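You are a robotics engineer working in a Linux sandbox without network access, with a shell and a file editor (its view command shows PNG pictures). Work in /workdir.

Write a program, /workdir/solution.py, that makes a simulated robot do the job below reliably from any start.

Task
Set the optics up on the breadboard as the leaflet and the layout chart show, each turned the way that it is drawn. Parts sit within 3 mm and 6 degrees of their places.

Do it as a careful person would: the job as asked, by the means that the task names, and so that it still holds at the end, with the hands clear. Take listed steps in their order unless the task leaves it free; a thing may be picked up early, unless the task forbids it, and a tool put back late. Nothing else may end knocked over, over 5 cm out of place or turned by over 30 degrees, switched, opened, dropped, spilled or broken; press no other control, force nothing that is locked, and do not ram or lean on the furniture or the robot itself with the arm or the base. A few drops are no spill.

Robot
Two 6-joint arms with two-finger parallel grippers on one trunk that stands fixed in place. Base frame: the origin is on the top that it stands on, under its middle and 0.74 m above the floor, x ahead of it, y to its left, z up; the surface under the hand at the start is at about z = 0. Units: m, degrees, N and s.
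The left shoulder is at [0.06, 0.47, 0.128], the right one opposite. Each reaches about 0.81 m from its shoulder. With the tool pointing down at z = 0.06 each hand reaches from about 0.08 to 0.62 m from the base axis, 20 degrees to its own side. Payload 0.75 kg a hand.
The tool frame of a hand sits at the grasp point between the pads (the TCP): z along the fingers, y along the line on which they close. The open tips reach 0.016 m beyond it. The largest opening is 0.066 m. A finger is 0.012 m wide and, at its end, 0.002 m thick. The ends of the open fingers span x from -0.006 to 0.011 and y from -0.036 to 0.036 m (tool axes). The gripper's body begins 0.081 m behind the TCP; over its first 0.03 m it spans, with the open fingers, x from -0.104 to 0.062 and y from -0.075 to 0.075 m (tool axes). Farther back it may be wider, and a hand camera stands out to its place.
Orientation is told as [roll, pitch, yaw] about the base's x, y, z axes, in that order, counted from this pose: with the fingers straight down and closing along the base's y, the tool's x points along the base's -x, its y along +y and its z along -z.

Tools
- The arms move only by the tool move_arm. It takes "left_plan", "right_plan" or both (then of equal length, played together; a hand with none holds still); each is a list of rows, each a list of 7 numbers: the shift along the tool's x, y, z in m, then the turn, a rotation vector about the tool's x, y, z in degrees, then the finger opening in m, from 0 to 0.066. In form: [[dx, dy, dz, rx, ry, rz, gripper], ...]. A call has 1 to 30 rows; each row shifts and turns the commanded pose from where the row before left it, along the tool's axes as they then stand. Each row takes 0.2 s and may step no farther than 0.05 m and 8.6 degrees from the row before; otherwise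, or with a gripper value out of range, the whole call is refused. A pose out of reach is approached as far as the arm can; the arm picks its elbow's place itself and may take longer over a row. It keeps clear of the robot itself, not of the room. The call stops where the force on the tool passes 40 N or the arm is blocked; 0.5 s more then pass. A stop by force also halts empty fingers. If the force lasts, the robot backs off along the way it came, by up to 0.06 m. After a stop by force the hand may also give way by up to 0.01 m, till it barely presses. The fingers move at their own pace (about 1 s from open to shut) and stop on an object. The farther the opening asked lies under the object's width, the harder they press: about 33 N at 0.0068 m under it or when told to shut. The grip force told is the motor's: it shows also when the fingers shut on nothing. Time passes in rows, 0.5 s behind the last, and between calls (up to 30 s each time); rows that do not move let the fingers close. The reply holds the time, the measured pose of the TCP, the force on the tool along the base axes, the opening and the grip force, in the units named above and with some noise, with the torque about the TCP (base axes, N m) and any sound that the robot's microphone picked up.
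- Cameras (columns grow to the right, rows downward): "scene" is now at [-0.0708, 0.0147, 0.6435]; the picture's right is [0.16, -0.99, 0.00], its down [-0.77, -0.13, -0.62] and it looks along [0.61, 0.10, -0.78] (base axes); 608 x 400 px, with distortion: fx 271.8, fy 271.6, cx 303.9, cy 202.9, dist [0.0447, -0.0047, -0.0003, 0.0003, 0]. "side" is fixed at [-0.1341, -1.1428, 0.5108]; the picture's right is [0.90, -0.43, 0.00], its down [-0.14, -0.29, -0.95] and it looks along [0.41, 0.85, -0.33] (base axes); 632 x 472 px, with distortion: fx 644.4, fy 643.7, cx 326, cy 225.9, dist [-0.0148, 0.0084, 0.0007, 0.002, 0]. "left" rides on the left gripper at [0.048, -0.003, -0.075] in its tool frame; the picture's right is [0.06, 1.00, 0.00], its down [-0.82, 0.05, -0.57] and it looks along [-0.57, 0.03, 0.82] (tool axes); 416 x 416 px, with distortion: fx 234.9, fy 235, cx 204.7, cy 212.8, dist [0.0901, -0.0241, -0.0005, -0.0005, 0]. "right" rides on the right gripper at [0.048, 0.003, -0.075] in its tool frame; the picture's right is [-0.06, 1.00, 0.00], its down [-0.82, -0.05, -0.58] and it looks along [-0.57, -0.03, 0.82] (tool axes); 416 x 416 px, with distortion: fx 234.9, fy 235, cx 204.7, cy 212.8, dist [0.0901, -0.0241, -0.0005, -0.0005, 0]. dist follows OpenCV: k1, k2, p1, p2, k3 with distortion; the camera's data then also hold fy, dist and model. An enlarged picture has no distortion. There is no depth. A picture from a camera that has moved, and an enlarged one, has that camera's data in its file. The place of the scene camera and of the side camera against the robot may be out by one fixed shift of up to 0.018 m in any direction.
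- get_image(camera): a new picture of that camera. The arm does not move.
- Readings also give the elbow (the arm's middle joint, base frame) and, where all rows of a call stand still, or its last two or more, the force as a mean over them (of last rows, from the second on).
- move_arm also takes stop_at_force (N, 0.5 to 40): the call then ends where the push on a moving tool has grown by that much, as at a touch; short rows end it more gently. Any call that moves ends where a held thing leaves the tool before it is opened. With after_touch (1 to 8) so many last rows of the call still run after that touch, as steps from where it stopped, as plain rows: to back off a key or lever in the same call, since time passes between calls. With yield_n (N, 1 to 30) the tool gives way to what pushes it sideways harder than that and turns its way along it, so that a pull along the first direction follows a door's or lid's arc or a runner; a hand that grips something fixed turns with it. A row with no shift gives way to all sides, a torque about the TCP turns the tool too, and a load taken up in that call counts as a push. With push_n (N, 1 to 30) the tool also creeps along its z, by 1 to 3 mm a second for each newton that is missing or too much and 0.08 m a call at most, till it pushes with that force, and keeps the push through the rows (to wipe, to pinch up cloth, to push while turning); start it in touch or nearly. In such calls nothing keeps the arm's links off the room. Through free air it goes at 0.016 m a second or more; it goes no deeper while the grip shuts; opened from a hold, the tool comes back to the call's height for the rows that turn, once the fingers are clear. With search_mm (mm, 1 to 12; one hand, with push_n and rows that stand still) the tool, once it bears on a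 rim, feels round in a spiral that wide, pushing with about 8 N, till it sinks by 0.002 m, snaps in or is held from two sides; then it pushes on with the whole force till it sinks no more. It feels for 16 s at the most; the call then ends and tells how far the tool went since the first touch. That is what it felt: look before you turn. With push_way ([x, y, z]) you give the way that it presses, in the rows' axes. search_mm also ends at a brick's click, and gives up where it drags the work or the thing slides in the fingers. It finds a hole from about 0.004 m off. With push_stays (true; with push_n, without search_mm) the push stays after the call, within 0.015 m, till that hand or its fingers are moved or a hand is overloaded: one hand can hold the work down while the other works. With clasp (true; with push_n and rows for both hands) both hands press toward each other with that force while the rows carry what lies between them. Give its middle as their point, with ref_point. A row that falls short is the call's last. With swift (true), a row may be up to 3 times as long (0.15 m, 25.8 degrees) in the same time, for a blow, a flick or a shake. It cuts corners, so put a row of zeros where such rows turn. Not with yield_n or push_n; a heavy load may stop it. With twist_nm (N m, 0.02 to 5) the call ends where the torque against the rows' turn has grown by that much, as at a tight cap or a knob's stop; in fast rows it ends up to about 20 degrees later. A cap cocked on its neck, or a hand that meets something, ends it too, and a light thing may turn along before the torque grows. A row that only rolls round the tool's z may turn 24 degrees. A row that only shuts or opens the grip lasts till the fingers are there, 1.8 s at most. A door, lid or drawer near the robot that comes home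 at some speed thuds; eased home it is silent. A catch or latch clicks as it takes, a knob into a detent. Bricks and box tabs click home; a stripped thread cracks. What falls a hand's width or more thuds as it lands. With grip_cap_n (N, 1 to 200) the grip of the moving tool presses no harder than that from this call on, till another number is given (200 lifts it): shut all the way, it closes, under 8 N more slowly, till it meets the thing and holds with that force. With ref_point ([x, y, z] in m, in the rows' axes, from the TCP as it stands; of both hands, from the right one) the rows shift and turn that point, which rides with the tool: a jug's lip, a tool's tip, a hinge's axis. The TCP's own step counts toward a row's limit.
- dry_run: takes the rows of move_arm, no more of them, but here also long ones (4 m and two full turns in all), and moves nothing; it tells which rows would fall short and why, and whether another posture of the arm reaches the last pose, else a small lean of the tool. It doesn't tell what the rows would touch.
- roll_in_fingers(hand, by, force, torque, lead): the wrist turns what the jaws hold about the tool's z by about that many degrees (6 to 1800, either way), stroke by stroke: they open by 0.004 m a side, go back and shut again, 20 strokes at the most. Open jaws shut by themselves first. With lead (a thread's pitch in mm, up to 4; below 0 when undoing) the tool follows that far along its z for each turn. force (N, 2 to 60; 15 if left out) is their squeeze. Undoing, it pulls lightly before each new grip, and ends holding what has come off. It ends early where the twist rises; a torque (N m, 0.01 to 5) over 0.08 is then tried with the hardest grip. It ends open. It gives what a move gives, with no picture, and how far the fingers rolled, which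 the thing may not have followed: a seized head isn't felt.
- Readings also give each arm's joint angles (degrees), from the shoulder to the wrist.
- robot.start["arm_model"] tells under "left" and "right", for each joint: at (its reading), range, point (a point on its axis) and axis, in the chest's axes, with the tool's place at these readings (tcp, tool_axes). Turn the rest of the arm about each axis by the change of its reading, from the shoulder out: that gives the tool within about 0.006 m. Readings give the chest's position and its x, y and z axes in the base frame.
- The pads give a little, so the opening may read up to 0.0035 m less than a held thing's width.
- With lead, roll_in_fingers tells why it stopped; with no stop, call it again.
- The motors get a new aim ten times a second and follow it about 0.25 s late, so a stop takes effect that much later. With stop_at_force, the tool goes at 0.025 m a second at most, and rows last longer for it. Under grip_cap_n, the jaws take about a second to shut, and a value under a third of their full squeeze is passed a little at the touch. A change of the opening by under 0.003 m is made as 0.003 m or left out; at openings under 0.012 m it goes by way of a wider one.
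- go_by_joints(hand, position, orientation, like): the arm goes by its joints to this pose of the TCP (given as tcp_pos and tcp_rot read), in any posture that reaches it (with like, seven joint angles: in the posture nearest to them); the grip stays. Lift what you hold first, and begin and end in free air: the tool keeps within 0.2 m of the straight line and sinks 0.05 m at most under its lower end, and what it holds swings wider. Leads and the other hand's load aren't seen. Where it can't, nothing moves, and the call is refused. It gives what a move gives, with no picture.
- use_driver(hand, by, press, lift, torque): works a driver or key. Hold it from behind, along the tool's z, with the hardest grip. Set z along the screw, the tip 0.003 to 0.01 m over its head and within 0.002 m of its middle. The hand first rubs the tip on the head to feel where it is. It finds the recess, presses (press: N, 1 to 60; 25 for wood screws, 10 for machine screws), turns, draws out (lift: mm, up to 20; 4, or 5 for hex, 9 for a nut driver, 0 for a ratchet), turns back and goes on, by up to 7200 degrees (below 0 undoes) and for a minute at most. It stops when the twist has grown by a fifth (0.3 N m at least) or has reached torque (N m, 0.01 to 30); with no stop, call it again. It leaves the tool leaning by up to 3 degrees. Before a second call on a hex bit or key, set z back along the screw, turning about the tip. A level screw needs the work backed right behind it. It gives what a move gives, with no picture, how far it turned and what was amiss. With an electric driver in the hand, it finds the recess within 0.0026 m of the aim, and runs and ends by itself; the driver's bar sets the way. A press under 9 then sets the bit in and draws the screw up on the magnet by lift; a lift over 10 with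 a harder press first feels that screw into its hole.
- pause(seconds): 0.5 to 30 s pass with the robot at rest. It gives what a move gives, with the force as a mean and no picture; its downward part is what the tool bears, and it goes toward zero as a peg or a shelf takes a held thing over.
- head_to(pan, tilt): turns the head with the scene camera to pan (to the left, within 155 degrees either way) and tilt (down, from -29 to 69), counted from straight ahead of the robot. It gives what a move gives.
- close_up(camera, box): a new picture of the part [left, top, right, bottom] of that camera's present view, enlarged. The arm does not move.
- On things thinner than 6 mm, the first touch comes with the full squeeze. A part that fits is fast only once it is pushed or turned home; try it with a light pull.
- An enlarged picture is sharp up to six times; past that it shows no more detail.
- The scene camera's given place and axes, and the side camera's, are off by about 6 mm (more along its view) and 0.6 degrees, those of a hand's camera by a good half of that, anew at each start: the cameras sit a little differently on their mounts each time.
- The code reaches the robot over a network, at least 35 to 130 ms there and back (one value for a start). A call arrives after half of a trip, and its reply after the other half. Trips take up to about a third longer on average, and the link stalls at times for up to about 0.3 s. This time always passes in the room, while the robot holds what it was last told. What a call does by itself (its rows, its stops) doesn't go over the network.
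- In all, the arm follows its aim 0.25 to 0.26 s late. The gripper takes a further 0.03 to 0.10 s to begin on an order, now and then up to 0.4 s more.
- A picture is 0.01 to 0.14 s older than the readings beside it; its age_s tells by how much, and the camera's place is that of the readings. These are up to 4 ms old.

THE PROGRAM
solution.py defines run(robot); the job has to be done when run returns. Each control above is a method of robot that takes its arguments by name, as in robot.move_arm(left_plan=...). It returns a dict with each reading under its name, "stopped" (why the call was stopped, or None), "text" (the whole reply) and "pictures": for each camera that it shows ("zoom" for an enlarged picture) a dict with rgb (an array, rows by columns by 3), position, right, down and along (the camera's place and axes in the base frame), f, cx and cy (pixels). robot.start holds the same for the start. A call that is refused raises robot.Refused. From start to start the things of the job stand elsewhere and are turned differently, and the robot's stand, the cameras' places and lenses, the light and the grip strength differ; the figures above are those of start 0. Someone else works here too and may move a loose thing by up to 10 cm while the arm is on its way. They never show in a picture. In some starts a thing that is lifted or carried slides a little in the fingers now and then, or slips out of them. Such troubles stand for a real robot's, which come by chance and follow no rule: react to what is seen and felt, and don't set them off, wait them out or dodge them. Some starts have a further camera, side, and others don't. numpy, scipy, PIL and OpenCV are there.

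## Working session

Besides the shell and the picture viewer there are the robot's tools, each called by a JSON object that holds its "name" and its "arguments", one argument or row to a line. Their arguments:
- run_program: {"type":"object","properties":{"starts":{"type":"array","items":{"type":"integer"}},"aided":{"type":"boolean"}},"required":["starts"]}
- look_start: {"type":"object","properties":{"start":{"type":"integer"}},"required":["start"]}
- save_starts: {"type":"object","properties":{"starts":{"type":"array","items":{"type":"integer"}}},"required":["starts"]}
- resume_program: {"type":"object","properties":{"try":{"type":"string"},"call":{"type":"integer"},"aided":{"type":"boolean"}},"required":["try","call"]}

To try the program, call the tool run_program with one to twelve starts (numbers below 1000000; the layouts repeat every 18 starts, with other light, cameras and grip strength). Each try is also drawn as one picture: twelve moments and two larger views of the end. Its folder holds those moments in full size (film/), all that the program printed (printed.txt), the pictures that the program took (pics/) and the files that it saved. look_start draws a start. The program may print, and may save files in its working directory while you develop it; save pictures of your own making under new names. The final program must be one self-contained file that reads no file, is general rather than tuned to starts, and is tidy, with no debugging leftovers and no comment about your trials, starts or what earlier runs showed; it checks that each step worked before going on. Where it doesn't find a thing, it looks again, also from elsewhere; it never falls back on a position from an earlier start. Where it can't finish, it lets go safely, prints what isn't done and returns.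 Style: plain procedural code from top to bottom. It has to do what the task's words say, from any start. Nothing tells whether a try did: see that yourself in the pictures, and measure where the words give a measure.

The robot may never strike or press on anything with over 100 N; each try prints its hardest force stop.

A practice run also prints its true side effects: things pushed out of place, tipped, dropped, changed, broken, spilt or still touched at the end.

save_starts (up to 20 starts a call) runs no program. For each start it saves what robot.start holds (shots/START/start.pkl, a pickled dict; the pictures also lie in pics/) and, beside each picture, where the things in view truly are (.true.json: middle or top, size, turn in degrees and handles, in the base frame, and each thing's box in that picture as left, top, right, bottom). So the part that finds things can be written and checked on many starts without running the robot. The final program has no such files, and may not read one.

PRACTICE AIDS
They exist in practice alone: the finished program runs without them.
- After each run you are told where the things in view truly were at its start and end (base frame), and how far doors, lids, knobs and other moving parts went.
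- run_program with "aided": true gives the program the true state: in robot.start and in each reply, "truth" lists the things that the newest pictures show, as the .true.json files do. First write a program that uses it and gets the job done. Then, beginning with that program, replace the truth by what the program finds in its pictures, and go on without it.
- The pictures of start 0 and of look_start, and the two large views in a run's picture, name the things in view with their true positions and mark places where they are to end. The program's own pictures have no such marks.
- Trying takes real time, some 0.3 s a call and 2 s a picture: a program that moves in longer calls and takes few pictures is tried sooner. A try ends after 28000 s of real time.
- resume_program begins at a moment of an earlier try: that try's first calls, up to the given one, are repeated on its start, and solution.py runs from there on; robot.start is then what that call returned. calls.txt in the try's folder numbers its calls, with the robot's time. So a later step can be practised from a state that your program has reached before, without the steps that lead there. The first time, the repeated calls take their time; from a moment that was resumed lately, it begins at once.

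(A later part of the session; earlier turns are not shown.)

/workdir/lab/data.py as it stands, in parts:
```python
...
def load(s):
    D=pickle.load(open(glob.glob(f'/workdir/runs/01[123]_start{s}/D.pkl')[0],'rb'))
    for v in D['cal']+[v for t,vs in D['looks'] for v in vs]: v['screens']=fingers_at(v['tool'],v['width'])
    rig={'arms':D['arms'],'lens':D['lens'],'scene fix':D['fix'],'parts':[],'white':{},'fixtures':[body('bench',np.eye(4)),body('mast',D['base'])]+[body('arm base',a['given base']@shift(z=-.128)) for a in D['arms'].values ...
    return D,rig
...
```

```bash
cd /workdir; cat src/d_arm.py
```

```text
from c_models import *


# ----------------------------------------------------------------------------------------------- the arms

HANDS = {'left': 1, 'right': -1}
DOWN = turn('y', 180)
UPPER_ARM, FOREARM, WRIST = np.array([0.05955, 0, 0.3]), 0.3, 0.1997
FINGERTIP = np.array([3.2, 0, 16.5]) * MM
HAND_CAMERA = np.array([48, 0, -75]) * MM
WIDEST = 0.066
LOWEST = np.radians([-165, -95, 30, -160, 17, -163])
HIGHEST = np.radians([165, 63, 166, 160, 117, 163])
# How far each joint gives way per newton metre, and how far friction holds it back.
SAG = np.radians([0, 0.135, 0.16, 0.68, 0.65, 0])
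PLAY = np.radians([0.24, 0.52, 0.42, 0.1, 0.08, 0.35])


class Mishap(Exception):
    """A step did not go as planned; the program looks again and plans anew."""


def links(q):
    """The axes of the upper arm, the forearm and the tool, and the places of the elbow and the wrist."""
    upper = spin('z', q[..., 0]) @ spin('y', q[..., 1])
    fore = upper @ spin('y', q[..., 2]) @ spin('z', q[..., 3])
    elbow = upper @ UPPER_ARM
    return upper, fore, fore @ spin('y', q[..., 4]) @ spin('z', q[..., 5]), elbow, elbow + FOREARM * fore[..., 2]


def forward(q):
    """The pose of the tool against the shoulder."""
    _, _, tool, _, wrist = links(q)
    return pose(tool, wrist + WRIST * tool[..., 2])


def backward(T):
    """The joint angles for a pose of the tool against the shoulder, with the elbow up."""
    wrist = T[..., :3, 3] - WRIST * T[..., :3, 2]
    upper, bend = length(UPPER_ARM), np.arctan2(UPPER_ARM[0], UPPER_ARM[2])
    reach = length(wrist).clip(0.02, upper + FOREARM)
    q0 = np.arctan2(wrist[..., 1], wrist[..., 0])
    q1 = (np.arctan2(length(wrist[..., :2]), wrist[..., 2]) - bend
          - np.arccos(((reach ** 2 + upper ** 2 - FOREARM ** 2) / (2 * reach * upper)).clip(-1, 1)))
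    q2 = np.arccos(((reach ** 2 - upper ** 2 - FOREARM ** 2) / (2 * upper * FOREARM)).clip(-1, 1)) + bend
    R = spin('y', -q1 - q2) @ spin('z', -q0) @ T[..., :3, :3]
    return np.stack([q0, q1, q2, np.arctan2(R[..., 1, 2], R[..., 0, 2]), np.arccos(R[..., 2, 2].clip(-1, 1)),
                     np.arctan2(R[..., 2, 1], -R[..., 2, 0])], -1)


def torques(q):
    """What the arm's own weight puts on each joint."""
    upper, fore, tool, elbow, wrist = links(q)
    at_wrist = np.cross(0.09 * tool[..., 2], [0, 0, -8.8])
    at_elbow = at_wrist + np.cross(wrist - elbow, [0, 0, -12.7])
    at_shoulder = at_elbow + np.cross(elbow, [0, 0, -21.7])
    zero = np.zeros(q.shape[:-1])
    return np.stack([zero, (at_shoulder * upper[..., 1]).sum(-1), (at_elbow * upper[..., 1]).sum(-1),
                     (at_wrist * fore[..., 2]).sum(-1), (at_wrist * fore[..., 1]).sum(-1), zero], -1)


def shoulder(hand):
    return shift(0.06, 0.47 * HANDS[hand], 0.128)


def tool_at(arm, q):
    """Where the tool truly is when the joints read q."""
    return arm['base'] @ forward(q + arm['offset'] + arm['flex'] * torques(q))


def joints_for(arm, T):
    """What the joints must read for the tool to be truly at T."""
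    q = backward(inverse(arm['base']) @ T) - arm['offset']
    return q - arm['flex'] * torques(q)


def reachable(q):
    return ((q > LOWEST) & (q < HIGHEST)).all(-1)


def shakiness(q):
    """From 0 to 1: the straighter the elbow, the less still and true the arm stands."""
    return ((np.radians(70) - q[..., 2]) / np.radians(40)).clip(0) ** 2


def note(rig, reply):
    """Takes over the readings of a reply."""
    for hand, arm in rig['arms'].items():
        rotation = Rotation.from_euler('xyz', reply[hand + '_tcp_rot'], degrees=True).as_matrix()
        arm['q'] = backward(inverse(shoulder(hand)) @ pose(rotation, reply[hand + '_tcp_pos']) @ DOWN)
        arm['width'] = reply[hand + '_gripper_width']
    return reply


def go_by_joints(rig, arm, q):
    """Goes to q, and makes sure that the robot's commanded pose is the one that the program counts from."""
    T, side = shoulder(arm['hand']) @ forward(q), -HANDS[arm['hand']]
    angles = Rotation.from_matrix((T @ DOWN)[:3, :3]).as_euler('xyz', degrees=True)
    like = np.degrees([side * q[0], q[1], 0, q[2], side * q[3], q[4], side * q[5]])
    note(rig, rig['robot'].go_by_joints(hand=arm['hand'], position=T[:3, 3].tolist(), orientation=angles.tolist(),
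                                        like=like.tolist()))
    arm['aim'] = q


def rows_between(arm, postures):
    T = forward(postures)
    return [[*step[:3].tolist(), *np.degrees(step[3:]).tolist(), float(arm['opening'])] for step in gap(T[:-1], T[1:])]


def send(rig, arm, aims, pace=0.04):
    """Leads the commanded joint angles through the aims, in rows of at most `pace` metres."""
    postures = [arm['aim']]
    before = arm['q'], arm['aim']
    for q in aims:
        count, excess = 1, np.inf
        while excess > 1:
            leg = np.linspace(postures[-1], q, count + 1)
            steps = gap(forward(leg[:-1]), forward(leg[1:]))
            excess = max(length(steps[:, :3]).max() / pace, length(steps[:, 3:]).max() / min(0.145, 8 * pace))
            count = int(np.ceil(count * excess))
        postures += list(leg[1:])
    for first in range(0, len(postures) - 1, 30):
        some = np.array(postures[first:first + 31])
        reply = note(rig, rig['robot'].move_arm(**{arm['hand'] + '_plan': rows_between(arm, some)}))
        stopped = reply['stopped'] or 'commanded pose' in reply['text']
        arm['aim'] = arm['q'] if stopped else some[-1]
        if stopped or 'out of reach' in reply['text']:
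            raise Mishap(f"the {arm['hand']} arm {reply['stopped'] or 'fell short'}")
    RAW(arm, before, aims, pace)


def aim_for(q, coming_from):
    """The command that brings the soft joints to rest at q."""
    return q - SAG * torques(q) + PLAY * ((q - coming_from) / np.radians(0.3)).clip(-1, 1)


def follow(rig, arm, path, pace=0.04):
    send(rig, arm, aim_for(np.array(path), np.array([arm['q'], *path[:-1]])), pace)


def glide(rig, arm, T, pace=0.012):
    """Moves the tool to T in a straight line."""
    start = tool_at(arm, arm['q'])
    way = gap(start, T)
    shares = np.linspace(0, 1, int(length(way[:3]) / 0.02) + 2)[1:]
    follow(rig, arm, joints_for(arm, start @ nudge(shares[:, None] * way)), pace)


def tool_now(arm):
    return tool_at(arm, arm['q'])


def fine_turns(arm, point, target):
    """The turns of the shoulder and of the two wrist joints that take a point of the tool to the target.

    Also tells how far the wrist has to move that point, and how far the point is from the shoulder's axis.
    """
    here = carry(tool_now(arm), point)
    levers = (carry(tool_at(arm, arm['q'] + 1e-4 * np.eye(6)[[1, 3, 4]]), point) - here) * 1e4
    turns = np.linalg.solve(levers @ levers.T + 1e-4 * np.eye(3), levers @ (target - here))
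    return turns, length(turns[1:] @ levers[1:]), length(levers[0])


def trim(rig, arm, shoulder_turn, wrist_turns):
    aim = arm['aim'] + np.r_[0, shoulder_turn, 0, wrist_turns, 0]
    send(rig, arm, [aim, aim])


def settle(rig, arm, point, target, sideways, upward):
    """Brings a point of the tool to the target: the shoulder sets the height, the finer wrist does the rest."""
    pushed = 0.0
    for _ in range(7):
        turns, aside, radius = fine_turns(arm, point, target)
        too_high = abs(turns[0]) * radius > upward
        pushed += too_high * turns[0] * radius
        if (aside < sideways and not too_high) or pushed > 0.015:
            return
        trim(rig, arm, too_high * turns[0], 0.7 * turns[1:] * (aside > sideways / 2))


def set_fingers(rig, arm, opening):
    arm['opening'] = min(opening, WIDEST)
    send(rig, arm, [arm['aim']])


# ------------------------------------------------------------------------------------------- keeping clear

def hand_balls():
    """Balls that fill the gripper: x, y, z, radius, and the share of the opening by which each moves along y."""
    balls = []
    for z, x0, x1, inner, outer in ((15.5, -2, 8.4, 0, 1.8), (11, -4, 9.3, 0.6, 3.9), (5, -6, 10.5, 1.2, 6.6),
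                                    (-2, -9, 12, 2, 9.8), (-10, -12, 13.5, 2.8, 13.4), (-20, -16, 16, 3.5, 18.5),
                                    (-31, -21, 19, 4, 24), (-43, -27, 26, 4, 27), (-56, -31, 31, 4, 29),
                                    (-71, -24, 24, 3, 30)):
        radius = (outer - inner) / 2
        for x in np.linspace(x0 + radius, x1 - radius, 3):
            balls += [(x, side * (inner + radius), z, radius, side / 2) for side in (1, -1)]
    balls += [(x, y, -91, 17, 0) for x, y in lattice((-21, 0, 21), np.linspace(-64, 64, 7))]
    balls += [(x, y, -122, 24, 0) for x, y in lattice((-91, -72), (-8, 8))]
    balls += [(-97, y, -103, 14, 0) for y in (-12, 0, 12)]
    balls += [(51, 0, -80, 18, 0), (40, 0, -100, 16, 0), (-48, 0, -108, 20, 0), (0, 0, -130, 38, 0),
              (0, 0, -165, 42, 0), (0, 0, -200, 45, 0)]
    return np.array(balls) * (MM, MM, MM, MM, 1)


BALLS = hand_balls()
# Points along the inner edges of the fingers, which those balls round off.
FINGER_EDGES = np.array([(x, side * y, z, 0, side / 2) for side in (1, -1) for x0, x1 in ((-6, -19), (10, 17))
                         for x, y, z in np.linspace((x0, 1.2, 5), (x1, 4.9, -30), 6)]) * (MM, MM, MM, MM, 1)
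# Larger balls that the robot, of its own accord, keeps off its base and its upper arm.
GUARD = np.array([(2, 0, -1, 28, 0.5), (2, 0, -1, 28, -0.5), (2, 2, -45, 44, 0.5), (2, -2, -45, 44, -0.5),
                  (-2, 64, -82, 30, 0), (-2, -64, -82, 30, 0), (-81, 0, -114, 43, 0),
                  (52, 0, -82, 26, 0)]) * (MM, MM, MM, MM, 1)


def hand_points(tools, opening, balls=BALLS):
    """The middles of the gripper's balls, for each pose of the tool."""
    across = np.multiply.outer(opening, balls[:, 4])
    return carry(tools, balls[:, :3]) + across[..., None] * tools[..., None, :3, 1]


def guard_room(q, opening):
    """Roughly the gap that is left before the robot holds the hand back from its own body."""
    balls, up = hand_points(forward(q), opening, GUARD), links(q)[0][..., None, :, 2]
    from_base = np.hypot((length(balls[..., :2]) - 0.099).clip(0), (balls[..., 2] + 0.054).clip(0))
    from_arm = length(balls - up * (balls * up).sum(-1, keepdims=True).clip(0)) - 0.033
    return (np.minimum(from_base, from_arm) - GUARD[:, 3]).min(-1)


def robot_agrees(rig, arm, tools, opening):
    """Whether the robot would take the tool to these poses. It is asked only if they are close to its body."""
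    q = joints_for(arm, tools)
    aims = q - SAG * torques(q)
    if guard_room(aims, opening).min() > 0.015:
        return True
    postures = np.r_[np.linspace(arm['aim'], parked(arm), 4), np.linspace(parked(arm), aims[0], 6)[1:-1], aims]
    if not arm['held']:
        set_fingers(rig, arm, opening)
    text = rig['robot'].dry_run(**{arm['hand'] + '_plan': rows_between(arm, postures)})['text']
    if not arm['held']:
        set_fingers(rig, arm, WIDEST)
    short = re.search(r'fall short: row ([\d, ]+)', text)
    return not short or int(short[1].split(',')[-1]) < len(postures) - len(aims)


def clearances(points, radii, things):
    """The least gap that each set of balls leaves to each thing and, in the last column, to the table."""
    room = np.full((len(points), len(things) + 1), FAR)
    room[:, -1] = (points[..., 2] - radii).min(1).clip(None, FAR)
    low, high = points.min(1), points.max(1)
    for i, thing in enumerate(things):
        corners = carry(thing['T'], thing['model']['corners'])
        near = np.flatnonzero(((low < corners.max(0) + FAR) & (high > corners.min(0) - FAR)).all(1))
        if len(near):
            away = distance(thing['model'], carry(inverse(thing['T']), points[near]))
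            room[near, i] = np.where(away < FAR - MM, away - radii, FAR).min(1)
    return room


def outline_of(kind):
    """A few points that cover a part's surface."""
    model = model_of(kind)
    return np.r_[model['skin']['at'][::10], model['edges']['at'][::12]]


def known_parts(rig, but=None):
    return [part for part in rig['parts'] if part is not but and part['T'] is not None]


def surroundings(rig, but=None):
    """All that stands or lies about."""
    return rig['fixtures'] + known_parts(rig, but)


def arm_room(rig, arm, q):
    """For each posture: the least gap that the arm and its load leave, and the height of their lowest point."""
    tools, held = tool_at(arm, q), arm['held']
    _, _, _, elbow, wrist = links(q + arm['offset'])
    forearm = carry(arm['base'], np.stack([wrist + share * (elbow - wrist) for share in (0.2, 0.4, 0.6)], 1))
    points, radii = [hand_points(tools, arm['width']), forearm], [BALLS[:, 3], np.full(3, 0.04)]
    if held:
        points.append(carry(tools @ arm['grip'], outline_of(held['kind'])))
        radii.append(np.zeros(points[-1].shape[1]))
    points, radii = np.concatenate(points, 1), np.concatenate(radii)
    room = np.minimum(clearances(points, radii, surroundings(rig, held)).min(1), guard_room(q, arm['width']) + 0.006)
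    return room, (points[..., 2] - radii).min(1)


def route(rig, arm, goal):
    """Postures that lead to the goal well clear of everything, and high above the parts where that is possible."""
    ends = np.array([arm['q'], goal])
    tools = tool_at(arm, ends)
    inward = unit((arm['base'][:3, 3] - tools[:, :3, 3]) * (1, 1, 0))
    raised = np.concatenate([joints_for(arm, shift(*(pull * inward + (0, 0, rise)).T) @ tools)
                             for pull, rise in lattice((0, 0.03, 0.08, -0.06), (0.03, 0.07, 0.12, 0.2))]
                            + [joints_for(arm, tools @ shift(z=-back)) for back in (0.03, 0.06)])
    random = np.random.default_rng(0)
    between = ends[0] + random.random((30, 1)) * (ends[1] - ends[0]) + random.normal(0, 0.2, (30, 6))
    others = np.r_[raised, between - (0, 0.4, -0.2, 0, 0, 0), [parked(arm)]]
    others = others[reachable(others)]
    nodes = np.r_[ends, others[arm_room(rig, arm, others)[0] > 0.004]]
    room, height = arm_room(rig, arm, nodes)
    place = tool_at(arm, nodes)[:, :3, 3]
    lowness = (0.135 - np.minimum.outer(height, height)).clip(0)
    cost = (0.1 + np.abs(nodes - nodes[:, None]).max(-1)
            + 300 * lowness * length((place - place[:, None])[..., :2]))
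    passed = set()
    while True:
        total, before = dijkstra(cost, indices=0, return_predecessors=True)
        if np.isinf(total[1]):
            return None
        path = [1]
        while path[0] != 0:
            path.insert(0, before[path[0]])
        for a, b in set(zip(path, path[1:])) - passed:
            q = np.linspace(nodes[a], nodes[b], int(np.abs(nodes[a] - nodes[b]).max() / 0.025) + 2)
            from_ends = length(tool_at(arm, q)[:, None, :3, 3] - place[:2])
            needed = (room[:2] - 0.0015 + 0.12 * from_ends).min(1).clip(None, 0.018)
            if reachable(q[len(q) // 2]) and (arm_room(rig, arm, q)[0] > needed).all():
                passed.add((a, b))
            else:
                cost[a, b] = cost[b, a] = np.inf
        if set(zip(path, path[1:])) <= passed:
            return nodes[path[1:]]


def travel(rig, arm, goal, bound_for=None):
    """Goes to the goal. Without a free way, a hand that is hemmed in draws back, or else its errand is shunned."""
    path = route(rig, arm, goal)
    arm['parked'] = arm['parked'] and path is None
    if path is None:
        if arm_room(rig, arm, arm['q'][None])[0][0] < 0.012:
            glide(rig, arm, shift(z=0.03) @ tool_now(arm) if arm['held'] else tool_now(arm) @ shift(z=-0.03))
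        else:
            arm['attempt'] = bound_for
        raise Mishap(f"the {arm['hand']} arm has no free way")
    aims = aim_for(path, np.r_[[arm['q']], path[:-1]])
    send(rig, arm, np.repeat(aims, 2, axis=0)[:-1])


def parked(arm):
    return backward(shift(0.24, 0.04 * HANDS[arm['hand']], 0.17) @ DOWN)


def park(rig, arm):
    """Takes the arm out of the other one's way and out of the scene camera's view."""
    if not arm['parked']:
        travel(rig, arm, parked(arm))
        if arm['opening'] < WIDEST and not arm['held']:
            set_fingers(rig, arm, WIDEST)
        go_by_joints(rig, arm, arm['aim'])
        arm['parked'] = True


def park_both(rig):
    for arm in rig['arms'].values():
        park(rig, arm)
```

```bash
cd /workdir; awk '$2>485 && $2<690' runs/045_start420/calls.txt | awk '{printf "%s:%s:%s ", $1,$2,substr($4,1,5)}'; echo; cat lab/pm.py; ls runs/045_start420/pics/*scene.png; cat runs/045_start420/pics/500_zoom.json
```

```text
263:486.5:move_ 264:487.5:pause 265:487.6:close 266:488.6:move_ 267:489.9:move_ 268:490.9:pause 269:491.0:close 270:492.4:move_ 271:493.3:move_ 272:494.5:move_ 273:495.6:move_ 274:496.6:move_ 275:497.7:pause 276:497.7:close 277:503.4:move_ 278:504.5:pause 279:504.5:close 280:504.6:close 281:506.3:move_ 282:507.4:pause 283:507.4:close 284:507.5:close 285:508.8:move_ 286:509.7:move_ 287:510.7:move_ 288:511.6:move_ 289:512.6:move_ 290:513.7:move_ 291:514.8:pause 292:514.8:close 293:515.6:move_ 294:516.8:move_ 295:518.7:move_ 296:519.7:move_ 297:520.7:pause 298:520.8:close 299:524.6:move_ 300:525.3:go_by 301:525.4:close 302:525.5:close 303:525.5:close 304:525.6:close 305:525.6:close 306:525.7:close 307:542.1:move_ 308:543.1:pause 309:543.2:close 310:544.7:move_ 311:545.9:move_ 312:546.9:pause 313:547.0:close 314:548.4:move_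 315:549.4:move_ 316:550.3:move_ 317:551.3:move_ 318:552.4:move_ 319:553.7:move_ 320:555.5:move_ 321:556.5:pause 322:556.6:close 323:570.9:move_ 324:571.9:pause 325:572.0:close 326:572.0:close 327:573.6:move_ 328:574.6:move_ 329:575.5:move_ 330:576.3:move_ 331:577.2:move_ 332:579.2:move_ 333:580.4:move_ 334:581.5:pause 335:581.5:close 336:586.3:move_ 337:587.0:go_by 338:587.1:close 339:587.1:close 340:587.2:close 341:587.2:close 342:587.3:close 343:594.8:move_ 344:595.9:pause 345:596.1:close 346:597.1:move_ 347:598.5:move_ 348:599.5:pause 349:599.5:close 350:600.9:move_ 351:602.1:move_ 352:603.3:move_ 353:605.0:move_ 354:606.1:pause 355:606.1:close 356:615.6:move_ 357:616.7:pause 358:616.7:close 359:616.8:close 360:618.5:move_ 361:619.5:move_ 362:620.5:move_ 363:621.2:move_ 364:622.4:move_ 365:624.4:move_ 366:625.3:move_ 367:626.4:pause 368:626.4:close 369:631.4:move_ 370:632.2:go_by 371:632.2:close 372:632.3:close 373:632.3:close 374:632.4:close 375:632.4:close 376:638.7:move_ 377:639.8:pause 378:639.8:close 379:641.0:move_ 380:642.4:move_ 381:643.4:pause 382:643.5:close 383:644.9:move_ 384:645.8:move_ 385:647.0:move_ 386:648.2:move_ 387:649.9:move_ 388:651.0:pause 389:651.0:close 390:656.9:move_ 391:657.9:pause 392:658.0:close 393:658.0:close 394:659.5:move_ 395:660.5:pause 396:660.5:close 397:660.6:close 398:661.9:move_ 399:662.9:move_ 400:663.8:move_ 401:664.9:pause 402:664.9:close 403:665.7:move_ 404:666.9:move_ 405:668.8:move_ 406:670.0:move_ 407:671.0:pause 408:671.0:close 409:674.3:move_ 410:675.0:go_by 411:675.1:close 412:675.2:close 413:675.2:close 414:675.3:close 415:675.3:close 416:675.4:close 417:681.2:move_ 418:682.2:pause 419:682.3:close 420:683.3:move_ 421:684.3:move_ 422:685.4:pause 423:685.4:close 424:687.2:move_ 425:688.4:move_ 426:689.5:move_ 
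import sys,glob,cv2,numpy as np
# pm.py rundir cols size call...  (montage of the program's own pictures)
d,cols,size=sys.argv[1],int(sys.argv[2]),int(sys.argv[3]);imgs=[]
for n in sys.argv[4:]:
    for f in glob.glob(f'/workdir/runs/{d}/pics/{int(n):03d}_*.png'):
        J=cv2.imread(f);h,w=J.shape[:2];s=size/max(h,w);i=np.zeros((size,size,3),'u1');r=cv2.resize(J,None,fx=s,fy=s,interpolation=cv2.INTER_AREA)[:size,:size];i[:r.shape[0],:r.shape[1]]=r
        cv2.putText(i,n,(3,14),0,.5,(0,255,255),1);imgs.append(i)
imgs+=[0*imgs[0]]*(-len(imgs)%cols)
cv2.imwrite('/tmp/m.png',np.vstack([np.hstack(imgs[i:i+cols]) for i in range(0,len(imgs),cols)]))
runs/045_start420/pics/000_scene.png
runs/045_start420/pics/007_scene.png
{"position": [-0.0815, 0.0001, 0.6308], "right": [0.0003, -1.0, 0.0], "down": [-0.8666, -0.0003, -0.499], "along": [0.499, 0.0002, -0.8666], "f": 490.2, "cx": 458.3, "cy": 257.9, "age_s": 0.021}
```

```bash
cd /workdir; python - <<'E'
import glob,json
import numpy as np
fs=sorted(glob.glob('runs/045_start420/pics/*.json'),key=lambda f:int(f.split('/')[-1].split('_')[0]))
for f in fs:
    n=int(f.split('/')[-1].split('_')[0]); j=json.load(open(f))
    if 240<n<520 and j['position'][2]<0.5: print(n,j['position'],np.round(j['along'],2),np.round(j['right'],2))
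E
```

```text
242 [0.3013, 0.309, 0.2329] [-0.24  0.27 -0.93] [ 0.95  0.26 -0.17]
252 [0.5202, -0.167, 0.1506] [-0.08  0.9  -0.42] [-0.86 -0.27 -0.44]
257 [0.5239, -0.1523, 0.1337] [-0.08  0.9  -0.42] [-0.85 -0.28 -0.44]
263 [0.5307, -0.1341, 0.1407] [-0.07  0.9  -0.42] [-0.86 -0.27 -0.44]
266 [0.4282, -0.0063, 0.1801] [ 0.18  0.9  -0.38] [-0.87 -0.03 -0.49]
270 [0.432, -0.0094, 0.1582] [ 0.16  0.92 -0.37] [-0.86 -0.05 -0.5 ]
284 [0.4322, -0.0101, 0.1308] [ 0.16  0.92 -0.37] [-0.86 -0.05 -0.5 ]
290 [0.4116, -0.0363, 0.1691] [ 0.16  0.92 -0.37] [-0.87 -0.05 -0.5 ]
301 [0.1908, 0.1718, 0.194] [ 0.42  0.66 -0.62] [-0.87  0.5  -0.05]
305 [0.1911, 0.1775, 0.1695] [ 0.45  0.64 -0.62] [-0.84  0.54 -0.05]
313 [0.1969, 0.1848, 0.1743] [ 0.45  0.65 -0.61] [-0.84  0.54 -0.05]
316 [0.4525, 0.1921, 0.201] [ 0.07 -0.75 -0.66] [1.   0.09 0.01]
320 [0.4519, 0.192, 0.178] [ 0.09 -0.75 -0.66] [1.   0.09 0.03]
329 [0.4523, 0.1908, 0.1474] [ 0.08 -0.75 -0.65] [1.   0.08 0.03]
336 [0.4512, 0.2044, 0.1995] [ 0.08 -0.75 -0.66] [1.   0.09 0.02]
347 [0.4708, 0.2213, 0.1521] [ 0.7   0.04 -0.72] [-0.38  0.87 -0.32]
351 [0.4815, 0.2171, 0.1299] [ 0.65  0.02 -0.76] [-0.38  0.87 -0.31]
361 [0.4897, 0.2085, 0.1555] [ 0.62  0.01 -0.79] [-0.38  0.88 -0.29]
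364 [0.1202, 0.164, 0.1331] [-0.19 -0.62 -0.76] [ 0.96  0.06 -0.28]
375 [0.1422, 0.1537, 0.1544] [-0.2  -0.54 -0.81] [ 0.96  0.07 -0.29]
385 [0.4201, -0.3547, 0.1531] [ 0.5   0.34 -0.8 ] [-0.6   0.8  -0.03]
389 [0.4189, -0.3575, 0.1292] [ 0.5   0.34 -0.8 ] [-0.6   0.8  -0.03]
395 [0.4179, -0.3578, 0.1573] [ 0.5   0.34 -0.8 ] [-0.6   0.8  -0.03]
399 [0.1135, -0.0717, 0.13] [ 0.3   0.54 -0.79] [-0.9   0.44 -0.04]
409 [0.112, -0.0705, 0.1502] [ 0.29  0.53 -0.8 ] [-0.9   0.44 -0.03]
419 [0.113, -0.0843, 0.1546] [ 0.28  0.51 -0.81] [-0.9   0.43 -0.04]
423 [0.113, -0.0829, 0.1303] [ 0.28  0.52 -0.81] [-0.9   0.43 -0.04]
431 [0.1155, -0.0832, 0.1515] [ 0.28  0.53 -0.8 ] [-0.9   0.43 -0.03]
434 [0.4545, 0.2394, 0.208] [ 0.08 -0.55 -0.83] [1.   0.1  0.03]
438 [0.4542, 0.2397, 0.1853] [ 0.08 -0.55 -0.83] [1.   0.09 0.03]
444 [0.4553, 0.2395, 0.1704] [ 0.06 -0.54 -0.84] [1.   0.09 0.01]
450 [0.4575, 0.2382, 0.2244] [ 0.06 -0.54 -0.84] [1.   0.1  0.01]
461 [0.4471, -0.148, 0.1784] [ 0.79  0.16 -0.59] [-0.22  0.97 -0.04]
466 [0.4562, -0.1462, 0.1576] [ 0.79  0.16 -0.59] [-0.22  0.97 -0.04]
472 [0.4647, -0.1468, 0.1558] [ 0.78  0.15 -0.6 ] [-0.22  0.97 -0.04]
475 [0.2095, -0.0474, 0.1979] [ 0.39  0.69 -0.61] [-0.89  0.45 -0.06]
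479 [0.2102, -0.0483, 0.1717] [ 0.39  0.69 -0.61] [-0.89  0.44 -0.06]
487 [0.21, -0.0496, 0.1425] [ 0.39  0.69 -0.61] [-0.89  0.44 -0.07]
493 [0.2045, -0.0599, 0.1945] [ 0.39  0.69 -0.61] [-0.89  0.45 -0.06]
505 [0.2255, -0.0455, 0.2175] [ 0.27  0.53 -0.8 ] [-0.91  0.41 -0.04]
509 [0.2248, -0.045, 0.194] [ 0.28  0.53 -0.8 ] [-0.91  0.42 -0.04]
515 [0.2257, -0.0458, 0.2159] [ 0.27  0.54 -0.8 ] [-0.91  0.42 -0.03]
518 [0.4629, 0.2228, 0.2181] [-0.03  0.6  -0.8 ] [-1.   -0.09 -0.03]
```

```bash
cd /workdir; python lab/pm.py 045_start420 4 400 339 340 341 342 343 344 347 351 361 378 379 380
```

```text
(no output)
```

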